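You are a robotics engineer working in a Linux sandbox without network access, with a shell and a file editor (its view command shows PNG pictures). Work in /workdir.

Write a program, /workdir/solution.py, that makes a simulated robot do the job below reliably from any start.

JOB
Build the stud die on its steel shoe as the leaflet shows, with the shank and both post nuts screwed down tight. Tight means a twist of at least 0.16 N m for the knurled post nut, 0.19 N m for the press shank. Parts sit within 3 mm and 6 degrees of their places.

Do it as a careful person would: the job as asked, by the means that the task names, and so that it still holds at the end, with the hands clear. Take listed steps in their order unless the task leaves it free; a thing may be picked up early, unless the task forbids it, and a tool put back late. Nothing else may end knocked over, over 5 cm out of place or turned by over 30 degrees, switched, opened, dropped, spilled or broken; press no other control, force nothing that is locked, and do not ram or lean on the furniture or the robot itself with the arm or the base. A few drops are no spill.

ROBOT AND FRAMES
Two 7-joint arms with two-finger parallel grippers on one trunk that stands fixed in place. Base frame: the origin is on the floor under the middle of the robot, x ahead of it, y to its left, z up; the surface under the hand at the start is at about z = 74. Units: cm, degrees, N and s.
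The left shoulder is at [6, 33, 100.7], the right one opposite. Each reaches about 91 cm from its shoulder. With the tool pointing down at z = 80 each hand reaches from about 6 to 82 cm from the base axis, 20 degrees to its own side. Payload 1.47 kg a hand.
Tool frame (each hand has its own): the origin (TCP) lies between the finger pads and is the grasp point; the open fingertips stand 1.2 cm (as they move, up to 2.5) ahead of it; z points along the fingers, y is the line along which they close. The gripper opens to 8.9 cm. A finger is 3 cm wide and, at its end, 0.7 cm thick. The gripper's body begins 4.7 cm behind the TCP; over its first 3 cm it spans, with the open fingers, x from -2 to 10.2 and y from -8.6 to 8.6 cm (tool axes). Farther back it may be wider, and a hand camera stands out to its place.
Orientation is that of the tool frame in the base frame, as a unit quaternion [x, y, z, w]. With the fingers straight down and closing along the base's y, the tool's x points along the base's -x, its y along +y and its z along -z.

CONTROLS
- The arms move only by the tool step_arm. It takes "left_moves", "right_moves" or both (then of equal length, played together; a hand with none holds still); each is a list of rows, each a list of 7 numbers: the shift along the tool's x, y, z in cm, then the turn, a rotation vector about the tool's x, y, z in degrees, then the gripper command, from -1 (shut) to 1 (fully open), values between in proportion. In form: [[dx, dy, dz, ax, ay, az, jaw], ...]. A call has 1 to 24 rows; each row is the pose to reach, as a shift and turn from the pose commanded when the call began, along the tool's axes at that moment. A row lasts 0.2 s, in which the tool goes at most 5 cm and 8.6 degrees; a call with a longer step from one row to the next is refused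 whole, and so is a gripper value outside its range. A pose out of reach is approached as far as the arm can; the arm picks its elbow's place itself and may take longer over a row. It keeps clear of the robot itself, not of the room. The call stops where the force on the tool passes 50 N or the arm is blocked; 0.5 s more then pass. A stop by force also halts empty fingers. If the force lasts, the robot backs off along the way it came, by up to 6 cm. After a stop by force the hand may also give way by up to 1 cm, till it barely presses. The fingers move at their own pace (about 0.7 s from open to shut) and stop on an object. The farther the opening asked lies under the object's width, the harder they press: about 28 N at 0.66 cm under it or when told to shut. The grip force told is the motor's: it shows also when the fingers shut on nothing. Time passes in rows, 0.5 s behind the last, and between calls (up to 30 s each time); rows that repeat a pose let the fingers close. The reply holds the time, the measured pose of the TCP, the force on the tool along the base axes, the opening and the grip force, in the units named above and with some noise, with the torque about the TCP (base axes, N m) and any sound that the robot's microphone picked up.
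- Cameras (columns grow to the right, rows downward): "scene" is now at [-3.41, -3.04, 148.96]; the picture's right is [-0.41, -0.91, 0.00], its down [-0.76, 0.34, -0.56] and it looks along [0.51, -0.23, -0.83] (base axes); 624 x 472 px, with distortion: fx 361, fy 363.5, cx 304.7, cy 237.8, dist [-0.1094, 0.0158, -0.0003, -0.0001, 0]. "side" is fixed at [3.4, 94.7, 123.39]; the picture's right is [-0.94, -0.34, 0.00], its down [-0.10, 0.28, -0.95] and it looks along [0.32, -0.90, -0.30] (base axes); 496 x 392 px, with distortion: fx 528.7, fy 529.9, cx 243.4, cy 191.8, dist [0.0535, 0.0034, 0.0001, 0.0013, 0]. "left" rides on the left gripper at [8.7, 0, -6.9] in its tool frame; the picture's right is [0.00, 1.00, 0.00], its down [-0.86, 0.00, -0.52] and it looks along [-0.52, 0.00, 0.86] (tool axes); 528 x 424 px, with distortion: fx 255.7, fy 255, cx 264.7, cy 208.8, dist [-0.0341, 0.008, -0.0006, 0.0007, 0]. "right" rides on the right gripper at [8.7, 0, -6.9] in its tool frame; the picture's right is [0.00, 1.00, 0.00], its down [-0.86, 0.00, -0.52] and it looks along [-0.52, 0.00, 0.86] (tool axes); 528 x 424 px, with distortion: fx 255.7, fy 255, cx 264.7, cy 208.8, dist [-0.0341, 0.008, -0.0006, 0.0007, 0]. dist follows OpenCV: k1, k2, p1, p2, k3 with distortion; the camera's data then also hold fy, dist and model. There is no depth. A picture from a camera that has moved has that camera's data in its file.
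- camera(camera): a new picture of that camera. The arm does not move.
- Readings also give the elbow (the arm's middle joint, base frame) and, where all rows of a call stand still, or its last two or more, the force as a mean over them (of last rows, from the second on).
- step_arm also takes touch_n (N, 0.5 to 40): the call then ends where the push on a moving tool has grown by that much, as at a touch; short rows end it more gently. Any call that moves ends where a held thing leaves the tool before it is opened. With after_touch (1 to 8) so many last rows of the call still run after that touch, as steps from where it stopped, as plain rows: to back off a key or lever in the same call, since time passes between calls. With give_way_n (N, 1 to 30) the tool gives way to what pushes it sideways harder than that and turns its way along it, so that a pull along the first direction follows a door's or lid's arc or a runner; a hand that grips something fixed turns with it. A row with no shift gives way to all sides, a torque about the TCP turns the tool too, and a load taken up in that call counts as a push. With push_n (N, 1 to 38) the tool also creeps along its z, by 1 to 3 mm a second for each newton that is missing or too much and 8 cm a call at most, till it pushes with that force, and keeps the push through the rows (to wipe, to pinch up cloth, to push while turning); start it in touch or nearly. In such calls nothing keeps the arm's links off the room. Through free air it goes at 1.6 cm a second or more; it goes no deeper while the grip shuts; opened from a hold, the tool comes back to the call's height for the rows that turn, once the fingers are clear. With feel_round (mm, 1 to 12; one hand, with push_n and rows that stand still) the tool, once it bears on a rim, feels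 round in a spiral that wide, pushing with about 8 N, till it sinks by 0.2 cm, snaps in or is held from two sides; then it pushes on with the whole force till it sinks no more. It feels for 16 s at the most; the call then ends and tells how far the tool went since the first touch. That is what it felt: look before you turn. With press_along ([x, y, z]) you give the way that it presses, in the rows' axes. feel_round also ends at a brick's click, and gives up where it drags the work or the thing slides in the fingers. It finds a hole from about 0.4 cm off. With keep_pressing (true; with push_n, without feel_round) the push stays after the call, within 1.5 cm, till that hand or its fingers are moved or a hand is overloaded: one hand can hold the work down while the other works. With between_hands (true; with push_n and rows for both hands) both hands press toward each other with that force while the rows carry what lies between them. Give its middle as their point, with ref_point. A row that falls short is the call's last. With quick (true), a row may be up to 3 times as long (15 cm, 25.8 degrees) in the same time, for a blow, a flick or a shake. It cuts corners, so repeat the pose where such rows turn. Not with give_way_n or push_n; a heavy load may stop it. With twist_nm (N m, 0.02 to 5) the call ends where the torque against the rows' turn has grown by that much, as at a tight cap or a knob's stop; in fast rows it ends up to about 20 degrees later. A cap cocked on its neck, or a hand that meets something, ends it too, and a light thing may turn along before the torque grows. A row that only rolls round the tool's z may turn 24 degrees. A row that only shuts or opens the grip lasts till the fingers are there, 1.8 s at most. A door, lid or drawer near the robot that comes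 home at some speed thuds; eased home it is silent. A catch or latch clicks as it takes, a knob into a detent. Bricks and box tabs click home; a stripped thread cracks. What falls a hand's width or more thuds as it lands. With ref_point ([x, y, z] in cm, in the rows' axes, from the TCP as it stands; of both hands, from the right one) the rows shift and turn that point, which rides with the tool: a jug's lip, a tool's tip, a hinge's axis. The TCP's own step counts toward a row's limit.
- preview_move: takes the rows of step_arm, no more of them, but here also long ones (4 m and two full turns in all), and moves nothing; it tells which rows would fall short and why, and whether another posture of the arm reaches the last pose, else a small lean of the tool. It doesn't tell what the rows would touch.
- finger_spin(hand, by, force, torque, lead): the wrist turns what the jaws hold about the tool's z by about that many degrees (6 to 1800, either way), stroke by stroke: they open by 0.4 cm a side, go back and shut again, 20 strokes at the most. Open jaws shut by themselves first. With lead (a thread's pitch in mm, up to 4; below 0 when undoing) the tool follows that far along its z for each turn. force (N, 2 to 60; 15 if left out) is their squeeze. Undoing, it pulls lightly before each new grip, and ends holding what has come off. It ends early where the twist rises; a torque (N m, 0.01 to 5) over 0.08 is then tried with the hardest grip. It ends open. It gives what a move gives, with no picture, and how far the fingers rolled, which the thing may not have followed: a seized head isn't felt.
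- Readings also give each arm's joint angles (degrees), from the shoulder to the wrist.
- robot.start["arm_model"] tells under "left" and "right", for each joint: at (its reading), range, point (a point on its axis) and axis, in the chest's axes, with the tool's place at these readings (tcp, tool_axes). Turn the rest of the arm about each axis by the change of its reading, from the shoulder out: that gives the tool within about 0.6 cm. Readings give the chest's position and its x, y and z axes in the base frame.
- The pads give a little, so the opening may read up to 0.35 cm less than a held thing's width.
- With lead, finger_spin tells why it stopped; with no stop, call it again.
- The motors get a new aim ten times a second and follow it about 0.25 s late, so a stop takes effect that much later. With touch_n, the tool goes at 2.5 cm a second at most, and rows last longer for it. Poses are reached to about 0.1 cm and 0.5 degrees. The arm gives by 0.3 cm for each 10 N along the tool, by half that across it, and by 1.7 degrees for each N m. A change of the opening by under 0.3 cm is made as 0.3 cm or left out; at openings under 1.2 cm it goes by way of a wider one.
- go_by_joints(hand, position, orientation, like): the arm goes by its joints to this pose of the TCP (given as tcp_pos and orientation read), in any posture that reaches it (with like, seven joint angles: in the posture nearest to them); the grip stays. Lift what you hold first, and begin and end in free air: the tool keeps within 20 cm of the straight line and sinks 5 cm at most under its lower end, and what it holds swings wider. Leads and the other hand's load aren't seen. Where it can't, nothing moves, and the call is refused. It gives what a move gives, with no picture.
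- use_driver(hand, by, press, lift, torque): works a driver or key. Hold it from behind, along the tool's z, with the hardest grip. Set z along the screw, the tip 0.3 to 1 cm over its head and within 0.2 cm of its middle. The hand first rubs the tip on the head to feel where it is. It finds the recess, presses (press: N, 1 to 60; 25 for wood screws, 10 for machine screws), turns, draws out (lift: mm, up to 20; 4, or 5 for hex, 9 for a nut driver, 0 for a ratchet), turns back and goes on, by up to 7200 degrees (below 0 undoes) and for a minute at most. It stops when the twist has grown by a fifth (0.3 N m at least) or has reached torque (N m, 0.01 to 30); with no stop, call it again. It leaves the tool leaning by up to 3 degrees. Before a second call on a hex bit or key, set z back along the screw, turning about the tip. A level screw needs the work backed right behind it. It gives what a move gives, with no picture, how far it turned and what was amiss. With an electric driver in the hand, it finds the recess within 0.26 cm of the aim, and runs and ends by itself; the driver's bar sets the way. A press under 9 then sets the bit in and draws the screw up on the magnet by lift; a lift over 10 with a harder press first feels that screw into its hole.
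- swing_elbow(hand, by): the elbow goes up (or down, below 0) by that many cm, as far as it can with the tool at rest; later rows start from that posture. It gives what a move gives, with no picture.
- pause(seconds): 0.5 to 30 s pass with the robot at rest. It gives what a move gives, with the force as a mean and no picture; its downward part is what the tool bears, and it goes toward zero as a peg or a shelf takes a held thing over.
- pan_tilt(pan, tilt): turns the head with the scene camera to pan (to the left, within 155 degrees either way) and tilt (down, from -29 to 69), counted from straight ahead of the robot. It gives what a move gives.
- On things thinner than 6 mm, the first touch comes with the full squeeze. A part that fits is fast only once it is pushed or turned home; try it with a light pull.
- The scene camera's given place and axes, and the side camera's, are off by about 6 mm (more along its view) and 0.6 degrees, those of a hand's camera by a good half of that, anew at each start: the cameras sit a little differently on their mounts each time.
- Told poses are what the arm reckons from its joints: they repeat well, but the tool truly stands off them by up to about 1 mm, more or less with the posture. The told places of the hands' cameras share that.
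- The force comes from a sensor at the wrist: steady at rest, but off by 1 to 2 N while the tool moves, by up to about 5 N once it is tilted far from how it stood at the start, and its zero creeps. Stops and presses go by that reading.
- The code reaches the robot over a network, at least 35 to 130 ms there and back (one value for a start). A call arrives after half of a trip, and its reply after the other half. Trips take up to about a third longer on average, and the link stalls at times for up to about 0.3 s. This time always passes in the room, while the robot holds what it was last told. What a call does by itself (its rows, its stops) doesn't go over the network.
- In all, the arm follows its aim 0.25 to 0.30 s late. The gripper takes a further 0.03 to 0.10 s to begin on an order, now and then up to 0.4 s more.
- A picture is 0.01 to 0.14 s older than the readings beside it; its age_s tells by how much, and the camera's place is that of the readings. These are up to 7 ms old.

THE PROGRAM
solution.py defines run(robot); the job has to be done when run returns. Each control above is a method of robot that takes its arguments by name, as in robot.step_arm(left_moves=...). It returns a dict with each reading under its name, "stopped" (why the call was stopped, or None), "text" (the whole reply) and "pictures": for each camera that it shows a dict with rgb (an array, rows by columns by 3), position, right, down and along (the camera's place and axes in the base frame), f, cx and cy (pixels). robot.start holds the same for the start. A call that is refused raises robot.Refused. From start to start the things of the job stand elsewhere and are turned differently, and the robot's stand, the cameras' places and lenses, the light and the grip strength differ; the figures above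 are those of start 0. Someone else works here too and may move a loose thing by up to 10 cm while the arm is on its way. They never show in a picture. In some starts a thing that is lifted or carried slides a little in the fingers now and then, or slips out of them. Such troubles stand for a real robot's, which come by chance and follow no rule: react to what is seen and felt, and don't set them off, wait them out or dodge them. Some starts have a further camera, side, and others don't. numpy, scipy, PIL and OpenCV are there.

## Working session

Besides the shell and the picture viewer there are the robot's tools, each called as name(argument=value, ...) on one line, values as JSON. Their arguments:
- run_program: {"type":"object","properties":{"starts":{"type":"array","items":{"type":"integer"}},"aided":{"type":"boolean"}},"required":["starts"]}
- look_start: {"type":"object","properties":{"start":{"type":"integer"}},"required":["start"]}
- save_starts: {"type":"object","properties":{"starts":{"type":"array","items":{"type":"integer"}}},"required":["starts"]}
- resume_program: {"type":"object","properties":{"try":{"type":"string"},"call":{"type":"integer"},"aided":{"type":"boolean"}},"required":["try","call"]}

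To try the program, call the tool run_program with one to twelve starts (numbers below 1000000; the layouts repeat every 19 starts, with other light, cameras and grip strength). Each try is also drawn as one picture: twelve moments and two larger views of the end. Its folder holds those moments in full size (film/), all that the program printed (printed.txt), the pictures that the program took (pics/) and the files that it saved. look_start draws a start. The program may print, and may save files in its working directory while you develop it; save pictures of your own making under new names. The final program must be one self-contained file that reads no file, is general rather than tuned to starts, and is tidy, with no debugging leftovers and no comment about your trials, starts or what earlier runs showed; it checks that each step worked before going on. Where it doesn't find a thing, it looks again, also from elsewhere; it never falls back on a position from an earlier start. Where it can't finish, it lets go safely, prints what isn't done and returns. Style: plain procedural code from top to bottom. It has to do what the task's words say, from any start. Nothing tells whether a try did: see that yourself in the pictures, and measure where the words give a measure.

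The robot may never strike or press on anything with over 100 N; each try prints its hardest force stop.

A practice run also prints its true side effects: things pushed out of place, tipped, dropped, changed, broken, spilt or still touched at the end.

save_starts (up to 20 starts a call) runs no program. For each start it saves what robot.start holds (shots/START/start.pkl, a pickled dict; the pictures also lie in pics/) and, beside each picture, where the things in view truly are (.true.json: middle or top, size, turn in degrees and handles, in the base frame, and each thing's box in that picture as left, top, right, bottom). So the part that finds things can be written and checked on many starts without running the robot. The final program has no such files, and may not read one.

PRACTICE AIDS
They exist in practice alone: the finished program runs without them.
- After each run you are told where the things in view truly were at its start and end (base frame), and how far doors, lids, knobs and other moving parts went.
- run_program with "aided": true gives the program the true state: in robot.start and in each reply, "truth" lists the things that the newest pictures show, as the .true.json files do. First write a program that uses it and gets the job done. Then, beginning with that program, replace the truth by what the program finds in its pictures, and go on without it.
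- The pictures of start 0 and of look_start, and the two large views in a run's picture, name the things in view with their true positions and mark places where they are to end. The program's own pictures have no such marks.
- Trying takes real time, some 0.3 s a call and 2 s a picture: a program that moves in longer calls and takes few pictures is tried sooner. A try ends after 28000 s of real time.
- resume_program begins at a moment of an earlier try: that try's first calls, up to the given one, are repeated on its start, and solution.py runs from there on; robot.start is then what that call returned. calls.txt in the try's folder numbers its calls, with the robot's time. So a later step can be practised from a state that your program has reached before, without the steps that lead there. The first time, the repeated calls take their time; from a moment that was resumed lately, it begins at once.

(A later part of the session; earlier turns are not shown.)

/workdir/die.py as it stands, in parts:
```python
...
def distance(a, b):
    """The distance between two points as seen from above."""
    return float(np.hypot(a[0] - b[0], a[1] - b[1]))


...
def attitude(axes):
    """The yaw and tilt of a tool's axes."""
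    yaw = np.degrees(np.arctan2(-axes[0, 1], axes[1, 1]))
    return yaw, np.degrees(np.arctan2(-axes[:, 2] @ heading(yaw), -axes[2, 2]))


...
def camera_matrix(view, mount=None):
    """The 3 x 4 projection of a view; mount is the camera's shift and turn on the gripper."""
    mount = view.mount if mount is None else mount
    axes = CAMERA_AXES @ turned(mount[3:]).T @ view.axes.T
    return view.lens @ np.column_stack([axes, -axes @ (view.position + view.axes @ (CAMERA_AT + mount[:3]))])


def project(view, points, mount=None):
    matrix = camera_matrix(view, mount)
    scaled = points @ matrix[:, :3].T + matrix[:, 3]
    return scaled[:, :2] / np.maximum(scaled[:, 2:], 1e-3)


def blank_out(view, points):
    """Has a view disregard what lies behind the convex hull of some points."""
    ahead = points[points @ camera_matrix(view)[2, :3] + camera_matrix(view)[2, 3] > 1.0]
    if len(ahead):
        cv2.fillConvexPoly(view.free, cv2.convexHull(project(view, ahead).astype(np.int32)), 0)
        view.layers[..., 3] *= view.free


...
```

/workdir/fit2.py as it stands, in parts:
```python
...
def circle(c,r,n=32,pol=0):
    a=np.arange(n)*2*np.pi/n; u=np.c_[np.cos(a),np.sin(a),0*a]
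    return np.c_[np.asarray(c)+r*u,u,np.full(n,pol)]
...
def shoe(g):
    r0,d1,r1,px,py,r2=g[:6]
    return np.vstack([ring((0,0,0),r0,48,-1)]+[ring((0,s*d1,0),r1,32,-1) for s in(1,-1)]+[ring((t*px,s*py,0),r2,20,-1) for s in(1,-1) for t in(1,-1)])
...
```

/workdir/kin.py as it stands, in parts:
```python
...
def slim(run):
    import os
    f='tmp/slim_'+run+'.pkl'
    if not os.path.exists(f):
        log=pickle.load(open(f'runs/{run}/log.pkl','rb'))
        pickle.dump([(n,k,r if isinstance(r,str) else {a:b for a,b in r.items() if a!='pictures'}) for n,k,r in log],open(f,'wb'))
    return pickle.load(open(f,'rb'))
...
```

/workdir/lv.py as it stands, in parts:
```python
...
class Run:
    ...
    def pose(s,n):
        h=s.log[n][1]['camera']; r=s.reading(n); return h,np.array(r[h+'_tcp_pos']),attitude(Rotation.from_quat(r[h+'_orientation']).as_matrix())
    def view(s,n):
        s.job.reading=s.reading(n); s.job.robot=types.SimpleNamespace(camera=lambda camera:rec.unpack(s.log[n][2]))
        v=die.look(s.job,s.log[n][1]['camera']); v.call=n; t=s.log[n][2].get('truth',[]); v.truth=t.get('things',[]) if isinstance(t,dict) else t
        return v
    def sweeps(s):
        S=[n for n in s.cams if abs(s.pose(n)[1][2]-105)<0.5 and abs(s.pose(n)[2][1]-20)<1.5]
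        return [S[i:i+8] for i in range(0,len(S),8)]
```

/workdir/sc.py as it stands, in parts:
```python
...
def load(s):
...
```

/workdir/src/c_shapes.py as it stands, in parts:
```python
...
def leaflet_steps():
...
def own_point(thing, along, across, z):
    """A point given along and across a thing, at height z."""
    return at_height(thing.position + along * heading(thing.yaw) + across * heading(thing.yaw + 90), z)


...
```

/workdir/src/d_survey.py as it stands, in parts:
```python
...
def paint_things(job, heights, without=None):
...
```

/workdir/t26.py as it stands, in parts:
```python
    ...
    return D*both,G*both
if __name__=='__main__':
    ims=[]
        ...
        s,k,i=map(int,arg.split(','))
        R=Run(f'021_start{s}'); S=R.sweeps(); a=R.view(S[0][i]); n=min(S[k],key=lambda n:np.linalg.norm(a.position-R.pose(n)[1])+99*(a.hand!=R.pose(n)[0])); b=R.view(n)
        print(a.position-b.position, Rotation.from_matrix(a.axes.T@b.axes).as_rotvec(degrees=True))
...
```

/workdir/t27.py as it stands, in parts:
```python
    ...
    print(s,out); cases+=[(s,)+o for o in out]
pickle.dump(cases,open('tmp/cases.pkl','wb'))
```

View /workdir/tmp/m.png

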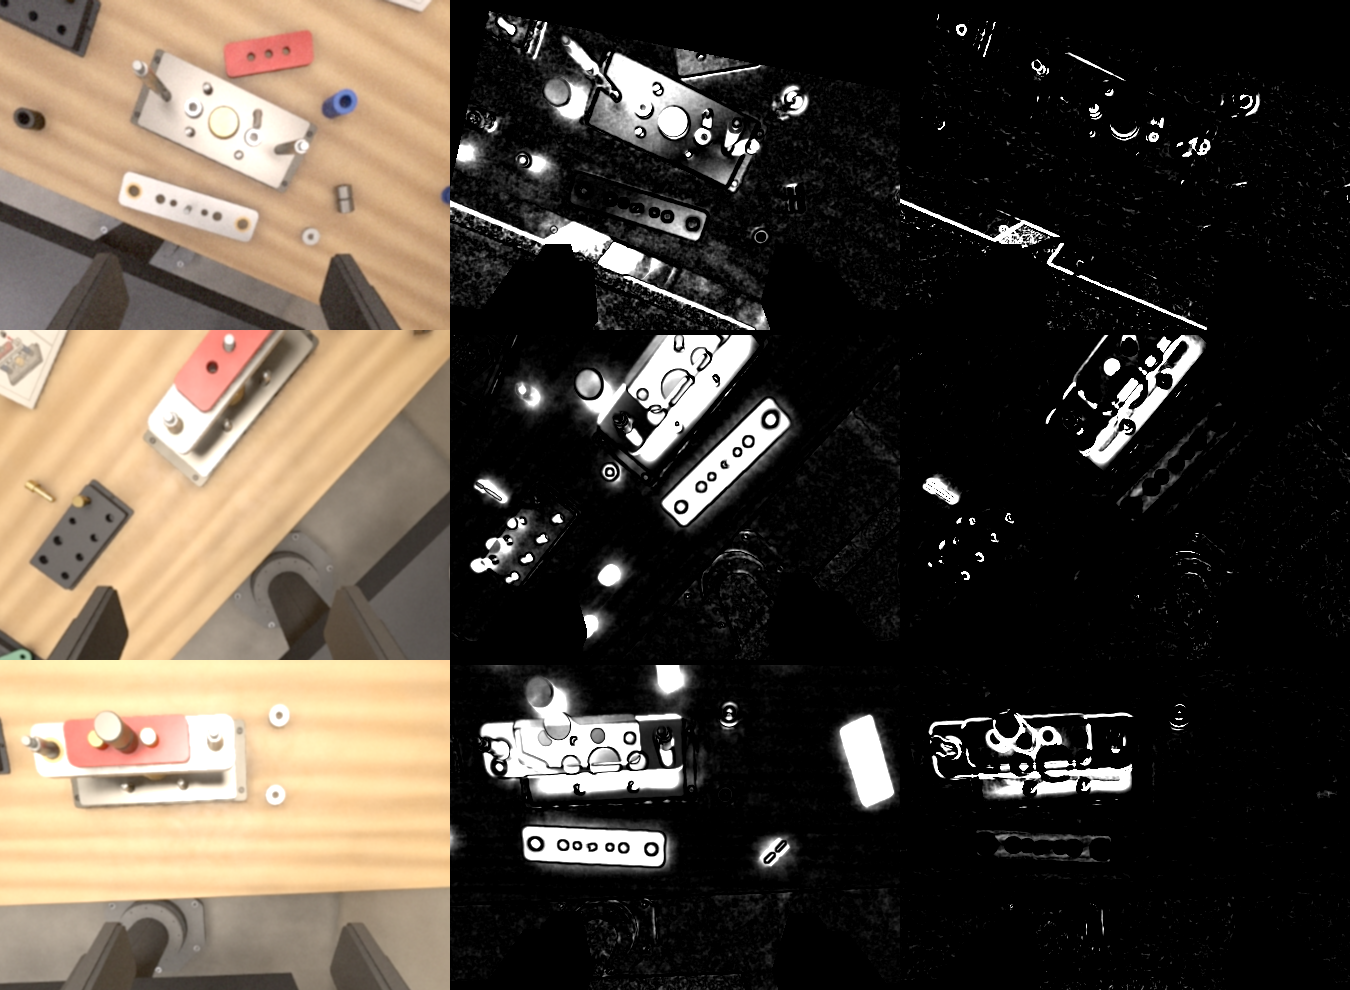

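```bash
cd /workdir && cat > t28.py <<'E'
import kin,numpy as np,sys,die
from scipy.spatial.transform import Rotation as R
log=kin.slim(sys.argv[1]); a,b=int(sys.argv[2]),int(sys.argv[3]); last=None
for n,(nm,k,r) in enumerate(log):
    if not a<=n<=b or nm=='camera': continue
    if isinstance(r,str): print(n,nm,r[:150]); continue
    h=k.get('hand') or ('left' if 'left_moves' in k else 'right')
    p=np.array(r[h+'_tcp_pos'])
    if last is not None and np.linalg.norm(p-last)<float(sys.argv[4]) and not r['stopped']: continue
    last=p
    print(n,nm[:4],h[0],p.round(1),np.round(die.attitude(R.from_quat(r[h+'_orientation']).as_matrix())),np.round(r[h+'_joint angles']).astype(int),np.round(r[h+'_elbow']),r[h+'_grip_width'],(r['stopped'] or '')[:40], r[h+'_ft_force'] if r['stopped'] and 'touch_n' not in k else '')
E
grep -n "call\|looking" runs/021_start85/out.txt | tail -22; python - <<'E'
import sys; sys.path.insert(0,'/workdir')
import os; os.chdir('/workdir')
import kin
log=kin.slim('021_start85')
print([ (n,r['right_elbow']) for n,(nm,k,r) in enumerate(log) if not isinstance(r,str) and 'right_elbow' in r and r['right_elbow'][1]<-54])
log=kin.slim('021_start81')
print([ (n,r['stopped']) for n,(nm,k,r) in enumerate(log) if not isinstance(r,str) and r.get('stopped') and 'touch_n' not in k and nm=='step_arm'],[(n,r[:200]) for n,(nm,k,r) in enumerate(log) if isinstance(r,str)])
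print(log[0][2]['arm_model']['right']['range'])
E
```

```text
117:die spring 745.9 call 350
130:punch plate 837.2 call 391
136:the part slipped out of the fingers; looking again
137:TROUBLE at call 407 875.5 [ 53.25 -12.4   92.  ] 0.0
149:punch 969.5 call 457
154:the part slipped out of the fingers; looking again
155:TROUBLE at call 465 990.8 [70.96 23.38 83.77] 0.0
166:punch 1051.7 call 500
176:keeper plate 1117.5 call 530
187:headed dowel 1187.8 call 564
195:headed dowel 1223.0 call 581
206:shank 1288.4 call 613
210:the right arm was stopped on its way: stopped in row 24 (right hand): the arm was blocked (forearm on something outside); the commanded pose is now the measured one; looking again
211:TROUBLE at call 627 1324.3 [ 49.83 -29.41  83.96] 3.85
212:the right arm was stopped on its way: stopped in row 2 (right hand): the arm was blocked; the commanded pose is now the measured one; looking again
213:TROUBLE at call 628 1325.2 [ 49.77 -29.31  84.7 ] 3.85
214:the right arm was stopped on its way: stopped in row 4 (right hand): the arm was blocked; the commanded pose is now the measured one; looking again
215:TROUBLE at call 630 1327.6 [ 49.66 -29.28  97.42] 3.85
216:the right arm was stopped on its way: stopped in row 2 (right hand): the arm was blocked; the commanded pose is now the measured one; looking again
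217:TROUBLE at call 631 1328.5 [ 49.58 -29.24  97.74] 3.85
240:post nut 1614.2 call 700
251:post nut 1794.1 call 717
[(566, [-7.31, -54.1, 116.89]), (567, [-7.31, -54.1, 116.89]), (569, [-7.31, -54.1, 116.89]), (570, [-7.31, -54.1, 116.89]), (571, [-7.31, -54.1, 116.89]), (572, [-7.31, -54.1, 116.89]), (573, [-7.31, -54.1, 116.89]), (575, [-7.31, -54.1, 116.89]), (576, [-7.31, -54.1, 116.89]), (577, [-7.31, -54.1, 116.89]), (578, [-7.31, -54.1, 116.89]), (579, [-7.31, -54.1, 116.89]), (580, [-7.31, -54.1, 116.89]), (582, [-7.31, -54.1, 116.89]), (583, [-7.39, -54.08, 116.91]), (584, [-7.39, -54.08, 116.91]), (586, [-7.39, -54.08, 116.91]), (588, [-7.39, -54.08, 116.91]), (590, [-7.39, -54.08, 116.91]), (592, [-7.39, -54.08, 116.91]), (593, [-7.39, -54.08, 116.91]), (594, [-7.39, -54.08, 116.91]), (595, [-7.39, -54.08, 116.91]), (627, [9.39, -62.4, 104.2]), (628, [9.39, -62.3, 104.51]), (629, [9.0, -62.2, 105.9]), (630, [8.79, -61.7, 108.19]), (631, [8.8, -61.61, 108.31]), (632, [9.11, -61.19, 109.7]), (633, [9.49, -60.81, 110.9])]
[(78, 'stopped in row 3 (right hand): the held thing left the tool; the commanded pose is now the measured one'), (667, 'stopped in row 15 (right hand): the force on the tool passed its limit at 50 N (the readings are from after the stop); the commanded pose is now the measured one'), (695, 'stopped in row 15 (right hand): the force on the tool passed its limit at 52 N (the readings are from after the stop); the commanded pose is now the measured one')] [(349, 'it found no way there; nothing moved')]
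[[-175.0, 175.0], [-116.0, 118.0], [-175.0, 175.0], [-3.0, 181.0], [-175.0, 175.0], [-95.0, 178.0], [-175.0, 175.0]]
```

```bash
cd /workdir && python t28.py 021_start85 500 634 6; echo; python t28.py 021_start81 660 668 0; python t28.py 021_start81 343 352 0; grep -n -B6 -A2 "limit at 50" runs/021_start81/out.txt | cut -c1-220
```

```text
501 step l [64.1 -4.4 97.7] [90. 10.] [ 12  49  37  52 -20  80 -50] [ 30.  25. 117.] 2.89  
502 step l [58.1 -8.9 95.7] [-109.    0.] [ 34  45   9  54  -7  82 113] [ 26.  19. 118.] 8.84  
509 step l [70.2 27.2 87.7] [170.  20.] [-12  28  19 104 -12  30   2] [ 24.  35. 124.] 3.43  
512 step l [70.  27.1 80.7] [170.  20.] [ -9  35  15 105 -16  22   5] [ 27.  35. 122.] 3.43  
515 step l [ 64.9 -13.7  93.2] [100.  20.] [ 19  57  36  48 -18  65 -38] [ 30.  21. 113.] 2.16  
525 step l [58.1 -8.9 95.7] [-109.    0.] [ 35  44   7  54  -5  81 112] [ 25.  18. 118.] 8.84  
539 step l [ 56.9  -4.1 105. ] [34.  0.] [ 14  42  45  53 -28  94 -98] [ 27.  24. 120.] 8.84  
540 step l [ 30.  52. 108.] [-142.   -0.] [-55 -34  12 128   7  86  -8] [ -0.  22. 128.] 8.84  
542 step r [ 61.3 -38.3  83.5] [174.  -0.] [ 28  31 -38 106  24  52 -15] [ 24. -27. 124.] 5.67  
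545 step r [ 61.6 -38.2  76.6] [174.   0.] [ 26  39 -34 106  30  45 -18] [ 27. -26. 121.] 5.67  
548 step r [65.1 -9.9 92.4] [-90.   0.] [ 34  36 -18  76  11  70 -75] [ 25. -23. 122.] 4.39  
552 step r [65.1 -9.8 90.2] [-90.   0.] [ 34  37 -17  78  11  67 -75] [ 25. -22. 121.] 4.39 stopped in row 13 (right hand): the forc 
558 step r [65.1 -9.9 98.1] [-90.   0.] [ 32  35 -16  67  10  79 -74] [ 24. -23. 122.] 5.07  
565 step r [ 65. -10. 105.] [91.  0.] [ 43  43 -45  51  28  95  98] [ 25. -20. 120.] 8.89  
566 step r [ 29.9 -42.9 108. ] [157.   0.] [ 51 -65 -36 131 -34 106  46] [ -7. -54. 117.] 8.89  
567 step l [70.9 19.8 86.9] [90. 20.] [-16  46  33  76  -4  61 -81] [ 30.  37. 118.] 2.91  
570 step l [70.9 19.8 79.9] [90. 20.] [-16  52  31  78  -5  53 -82] [ 32.  37. 115.] 2.91  
573 step l [64.9 -6.5 94.3] [90. 20.] [ 11  48  32  62  -7  65 -56] [ 30.  26. 117.] 1.61  
583 step l [58.7 -7.5 97. ] [-108.   -0.] [ 38  43  -1  55   1  82 109] [ 25.  18. 119.] 8.84  
590 step l [70.1 15.3 86.9] [160.  20.] [ 6 31 11 99 -7 30 -1] [ 25.  30. 123.] 2.91  
593 step l [70.2 15.3 79.9] [160.  20.] [ 7 38  9 99 -8 23  0] [ 28.  29. 120.] 2.91  
596 step l [ 64.9 -11.5  94.3] [100.  20.] [ 19  51  28  55  -8  63 -42] [ 30.  22. 116.] 1.61  
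601 step l [ 64.9 -11.7  90.2] [100.  20.] [ 18  52  27  60  -8  57 -43] [ 30.  22. 115.] 1.61 stopped in row 5 (left hand): the force  
607 step l [ 64.2 -11.   99.9] [100.  20.] [ 20  48  28  50  -7  70 -42] [ 29.  22. 117.] 2.24  
608 step l [58.7 -7.5 97. ] [-107.    0.] [ 39  43  -3  54   2  83 109] [ 25.  18. 118.] 8.84  
622 step l [ 56.9  -4.  105. ] [34.  0.] [  19   38   33   54  -20   92 -101] [ 26.  23. 121.] 8.84  
623 step l [ 30.   52.  108.1] [-142.    0.] [-41 -34   2 128   1  85  -1] [ -3.  25. 128.] 8.84  
625 step r [ 49.9 -27.5  80.3] [100.   0.] [ 127  -22 -120  133  -30   40  109] [ 18. -41. 127.] 3.85  
627 step r [ 49.8 -29.4  84. ] [-94.  47.] [ 86 -82 -96 130 -44  55 -68] [  9. -62. 104.] 3.85 stopped in row 24 (right hand): the arm  [0.2, -1.1, 0.6]
628 step r [ 49.8 -29.3  84.7] [-94.  47.] [ 86 -82 -95 130 -44  55 -67] [  9. -62. 105.] 3.85 stopped in row 2 (right hand): the arm w [0.2, -1.3, 0.7]
630 step r [ 49.7 -29.3  97.4] [-94.  47.] [ 85 -77 -78 126 -33  65 -61] [  9. -62. 108.] 3.85 stopped in row 4 (right hand): the arm w [0.4, -1.0, 0.5]
631 step r [ 49.6 -29.2  97.7] [-94.  47.] [ 85 -77 -78 126 -33  65 -61] [  9. -62. 108.] 3.85 stopped in row 2 (right hand): the arm w [0.3, -1.3, 0.4]
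633 step r [ 49.6 -29.2 105. ] [-94.  47.] [ 87 -73 -70 120 -26  71 -58] [  9. -61. 111.] 3.85  
634 step r [ 51.1 -21.4 104.9] [-166.   20.] [ 69 -27 -47 126 -27  55  20] [  6. -44. 129.] 8.89  

660 step l [ 60.   -1.6 105. ] [147.  20.] [14 18 22 88 -8 55  5] [ 19.  28. 127.] 8.89  
662 step l [ 61.1  22.3 105. ] [169.  20.] [  0   1  11 109   0  50   0] [ 12.  32. 130.] 8.89  
664 step l [ 41.3  22.8 105. ] [164.  20.] [  5 -38   9 143   8  56  -7] [ -8.  33. 127.] 8.89  
666 step l [ 30.   52.  108.1] [-142.    0.] [-24 -34 -10 129  -6  85   6] [ -6.  29. 128.] 8.89  
667 step r [52.9 -7.3 90.1] [-114.   -1.] [ 25  17   4 107  -2  57 -36] [ 18. -27. 127.] 2.97 stopped in row 15 (right hand): the forc [-1.2, -1.8, 1.8]
668 step r [52.7 -7.3 94. ] [-114.   -0.] [ 25  14   5 104  -2  63 -37] [ 17. -28. 128.] 2.97  
343 step l [55.7 25.  83.4] [114.  50.] [ 103  -49 -107  137   12   15  -93] [ 16.  54. 119.] 2.48  
344 step l [55.7 25.1 78.9] [115.  50.] [ 108  -54 -114  136   10   11  -96] [ 18.  55. 116.] 2.48  
345 step l [55.7 25.1 78.9] [115.  50.] [ 108  -54 -114  136   10   11  -96] [ 18.  55. 116.] 1.19  
346 step l [55.7 25.1 81.8] [115.  50.] [ 104  -51 -109  137   10   14  -93] [ 17.  55. 118.] 1.19  
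347 step l [48.2  8.9 80.3] [150. -40.] [ 175  -69 -117   71  -42  110   27] [ 34.  31. 109.] 1.19  
348 step l [ 43.   11.9 108. ] [150. -40.] [ 172  -48 -104   60  -28  137   30] [ 29.  31. 120.] 1.19  
349 go_by_joints it found no way there; nothing moved
350 step l [44.3 11.1 79.5] [150.  50.] [ 115  -56 -103  154 -152   41  101] [ 21.  54. 116.] 1.19  
351 step l [44.3 11.1 77. ] [150.  50.] [ 118  -60 -109  152 -158   44  102] [ 23.  54. 114.] 1.19 stopped in row 16 (left hand): the force 
352 step l [44.3 11.1 77. ] [150.  50.] [ 118  -60 -109  152 -158   44  102] [ 23.  54. 114.] 2.48  
227-the part slipped out of the fingers; looking again
228-TROUBLE at call 639 1263.6 [58.61  8.27 97.03] 0.0
229-  inspect headed dowel 0.17 0.22 [-0.4  0.5  0.5] [-0.38  0.52  0.63] -90.1
230-  again [('nut', 94, 95), ('nut', 93, 95), ('shank', 57, 57), ('dowel', 95, 94)]
231-  strays headed dowel [(True, [58.2, 2.8, 74.0], 270.0, 0.52, 0.5), (False, [61.6, 22.0, 75.8], 0.0, 0.39, 0.3), (False, [80.9, -57.7, 74.0], 0.0, 0.4, 0.24), (False, [39.0, -65.0, 74.0], 0.0, 0.41, 0.23)]
232-  truth {(61.0, 14.0, 76.4): 0}
233:the right arm was stopped on its way: stopped in row 15 (right hand): the force on the tool passed its limit at 50 N (the readings are from after the stop); the commanded pose is now the measured one; looking again
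234-TROUBLE at call 667 1310.9 [52.89 -7.29 90.1 ] 2.97
235-  inspect headed dowel 0.19 0.26 [-0.5  0.3  0.5] [-0.51  0.21  0.35] -90.1
```

```bash
cd /workdir
cat > t29.py <<'E'
from lv import *
import sys,io,contextlib
def novelty(new,old):
    plane=np.array([[1,0,0],[0,1,0],[0,0,TABLE+2],[0,0,1]])
    H=camera_matrix(old)@plane@np.linalg.inv(camera_matrix(new)@plane)
    before=cv2.warpPerspective(old.layers,H,new.free.shape[::-1],flags=cv2.INTER_LINEAR|cv2.WARP_INVERSE_MAP)
    now,then=(np.sqrt(sum((cv2.Sobel(x[...,:3],-1,*o,scale=1/8)**2).sum(2) for o in ((1,0),(0,1)))) for x in (new.layers,before))
    weight=cv2.erode(np.minimum(new.layers[...,3],before[...,3]),np.ones((5,5)))
    fresh=np.clip((now-1.3*cv2.dilate(then,np.ones((3,3)))-0.01)/0.03,0,1)
    return cv2.GaussianBlur(np.dstack([fresh*weight,weight]),(0,0),3.0)
def changes(job,news,olds,heights,lift):
    x,y=np.meshgrid(*(job.corner[a]+MAP_CELL*np.arange(MAP_SIZE[a]) for a in (0,1)))
    pts=np.dstack([x,y,heights+lift]).reshape(-1,3)
    tot=sum(cv2.remap(novelty(n,o),project(n,pts).reshape(*x.shape,2).astype(np.float32),None,cv2.INTER_LINEAR) for n,o in zip(news,olds))
    return cv2.GaussianBlur(tot[...,0]/(tot[...,1]+0.1),(0,0),2.5)
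if __name__=='__main__':
  runs={}
  for s,k,call,i,kind,d in pickle.load(open('tmp/cases.pkl','rb')):
    if runs.get((s,i),0)>=1 and s!=79: continue
    runs[(s,i)]=1
    R=Run(f'021_start{s}'); S=R.sweeps(); A=[R.view(n) for n in S[0]]
    B=[R.view(min(S[k],key=lambda n:np.linalg.norm(a.position-R.pose(n)[1])+99*(a.hand!=R.pose(n)[0]))) for a in A]
    job=Record(shoe=R.shoe,seats=leaflet_steps(),parts=[],corner=R.shoe.position[:2]-(55,75),rack=Record(position=R.shoe.position+[4,31,0],yaw=90))
    heights=paint_things(job,np.full(MAP_SIZE[::-1],TABLE,np.float32))
    if i>0:
        top=TABLE+(4.8 if i<7 else 17)
        for v in B: blank_out(v,np.array([own_point(R.shoe,a,b,z) for a in(-12.6,12.6) for b in(-5.8,5.8) for z in(TABLE,TABLE+2.6)]+[own_point(R.shoe,a,b,top) for a in(-11.2,11.2) for b in(-3.2,3.2)]))
    C=changes(job,B,A,heights,0.9); C[:int(16/.2)]=0; C[:,:int(35/.2)]=0
    T={(t['name'],tuple(t['centre']),t['tilt']) for v in B for t in v.truth}; T0={(t['name'],tuple(t['centre']),t['tilt']) for v in A for t in v.truth}
    print(s,k,kind,[t for t in T-T0 if distance(t[1],R.shoe.position)>10 or i==0])
    out=[]
    for _ in range(4):
        r,c=np.unravel_index(C.argmax(),C.shape); out.append((round(float(C[r,c]),2),(job.corner+MAP_CELL*np.array([c,r])).round(1).tolist())); cv2.circle(C,(int(c),int(r)),18,0,-1)
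    print('     ',out)
E
python t29.py
```

```text
76 1 anvil [('anvil', (40.3, 14.9, 75.3), 0)]
      [(0.11, [39.6, 14.2]), (0.07, [53.4, 38.4]), (0.04, [71.2, -32.8]), (0.03, [76.8, -45.8])]
76 3 bronze pilot [('bronze pilot', (43.2, -15.6, 75.6), 0)]
      [(0.59, [43.4, -13.4]), (0.52, [41.0, -16.2]), (0.48, [44.6, -16.8]), (0.07, [42.2, -19.6])]
76 4 stop collar [('stop collar', (36.5, 9.3, 75.3), 0)]
      [(0.09, [90.2, -6.6]), (0.08, [92.8, -9.8]), (0.07, [52.0, -5.6]), (0.07, [52.0, 2.2])]
78 1 anvil [('anvil', (55.2, -25.4, 77.3), 69)]
      [(0.35, [56.2, -24.5]), (0.13, [53.2, -26.5]), (0.1, [53.6, 50.1]), (0.07, [35.0, -55.5])]
79 1 anvil [('anvil', (52.7, 3.5, 75.1), 90)]
      [(0.9, [52.7, 3.4]), (0.22, [89.3, -28.2]), (0.2, [90.9, -32.2]), (0.18, [88.1, -37.6])]
79 4 anvil [('anvil', (53.0, 2.4, 75.1), 90)]
      [(0.86, [52.9, 2.0]), (0.18, [89.3, -28.0]), (0.17, [90.1, -33.6]), (0.15, [94.9, -30.8])]
79 7 anvil [('anvil', (53.0, 2.4, 75.1), 90)]
      [(0.87, [52.9, 2.0]), (0.39, [65.5, 41.8]), (0.34, [66.1, 35.4]), (0.29, [66.5, 45.4])]
79 10 anvil [('anvil', (53.0, 2.4, 75.1), 90)]
      [(0.87, [52.9, 2.0]), (0.37, [65.3, 41.8]), (0.34, [66.3, 35.6]), (0.28, [54.9, 41.6])]
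80 3 nest pin []
      [(0.1, [47.0, 17.4]), (0.1, [46.8, 9.4]), (0.09, [47.0, 13.6]), (0.08, [46.6, 21.6])]
81 1 anvil [('anvil', (58.3, -36.3, 75.3), 0)]
      [(0.86, [58.0, -36.5]), (0.18, [97.2, 9.3]), (0.18, [97.4, 13.1]), (0.17, [90.6, 7.5])]
81 2 nest pin [('nest pin', (56.4, 23.1, 76.5), 90)]
      [(0.36, [56.4, 23.5]), (0.31, [90.6, 7.7]), (0.28, [89.9, 20.9]), (0.23, [94.2, 12.7])]
81 3 headed dowel []
      [(0.75, [57.8, 1.9]), (0.33, [58.2, 5.5]), (0.28, [90.9, 7.5]), (0.25, [89.9, 20.7])]
82 1 anvil [('anvil', (69.5, -20.7, 75.3), 0)]
      [(0.83, [69.6, -21.0]), (0.05, [69.2, -17.3]), (0.03, [54.8, -16.3]), (0.03, [57.6, -34.6])]
82 2 headed dowel [('headed dowel', (67.5, 4.0, 74.7), 84)]
      [(0.82, [68.4, 3.9]), (0.31, [45.0, -15.5]), (0.27, [64.8, 3.7]), (0.23, [61.2, 12.0])]
82 6 shank []
      [(0.92, [40.4, -38.4]), (0.31, [45.0, -15.5]), (0.24, [61.2, 12.0]), (0.23, [61.2, 7.9])]
82 8 post nut []
      [(0.32, [45.0, -15.5]), (0.24, [61.0, 12.0]), (0.22, [61.2, 7.9]), (0.21, [59.6, -42.2])]
83 1 headed dowel []
      [(0.84, [54.0, 7.7]), (0.27, [54.2, 11.3]), (0.24, [56.0, 27.1]), (0.21, [56.0, 22.9])]
83 2 shank []
      [(0.23, [56.0, 27.1]), (0.21, [56.0, 22.9]), (0.14, [33.0, -1.5]), (0.12, [37.0, -14.5])]
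84 1 anvil [('anvil', (40.1, 5.8, 75.1), 90)]
      [(0.78, [39.8, 5.5]), (0.06, [30.6, -54.0]), (0.05, [43.8, 54.9]), (0.04, [47.2, 38.4])]
85 2 punch plate [('punch plate', (53.2, -12.4, 76.1), 0)]
      [(0.13, [67.0, 14.6]), (0.13, [98.8, 4.8]), (0.11, [101.4, -22.4]), (0.1, [57.6, -4.2])]
85 3 punch []
      [(0.17, [52.2, -18.8]), (0.14, [56.2, -6.6]), (0.13, [99.0, 4.8]), (0.12, [67.0, 14.6])]
85 4 shank []
      [(0.22, [71.2, 22.8]), (0.22, [71.2, 27.0]), (0.16, [52.2, -18.8]), (0.14, [56.2, -6.6])]
```

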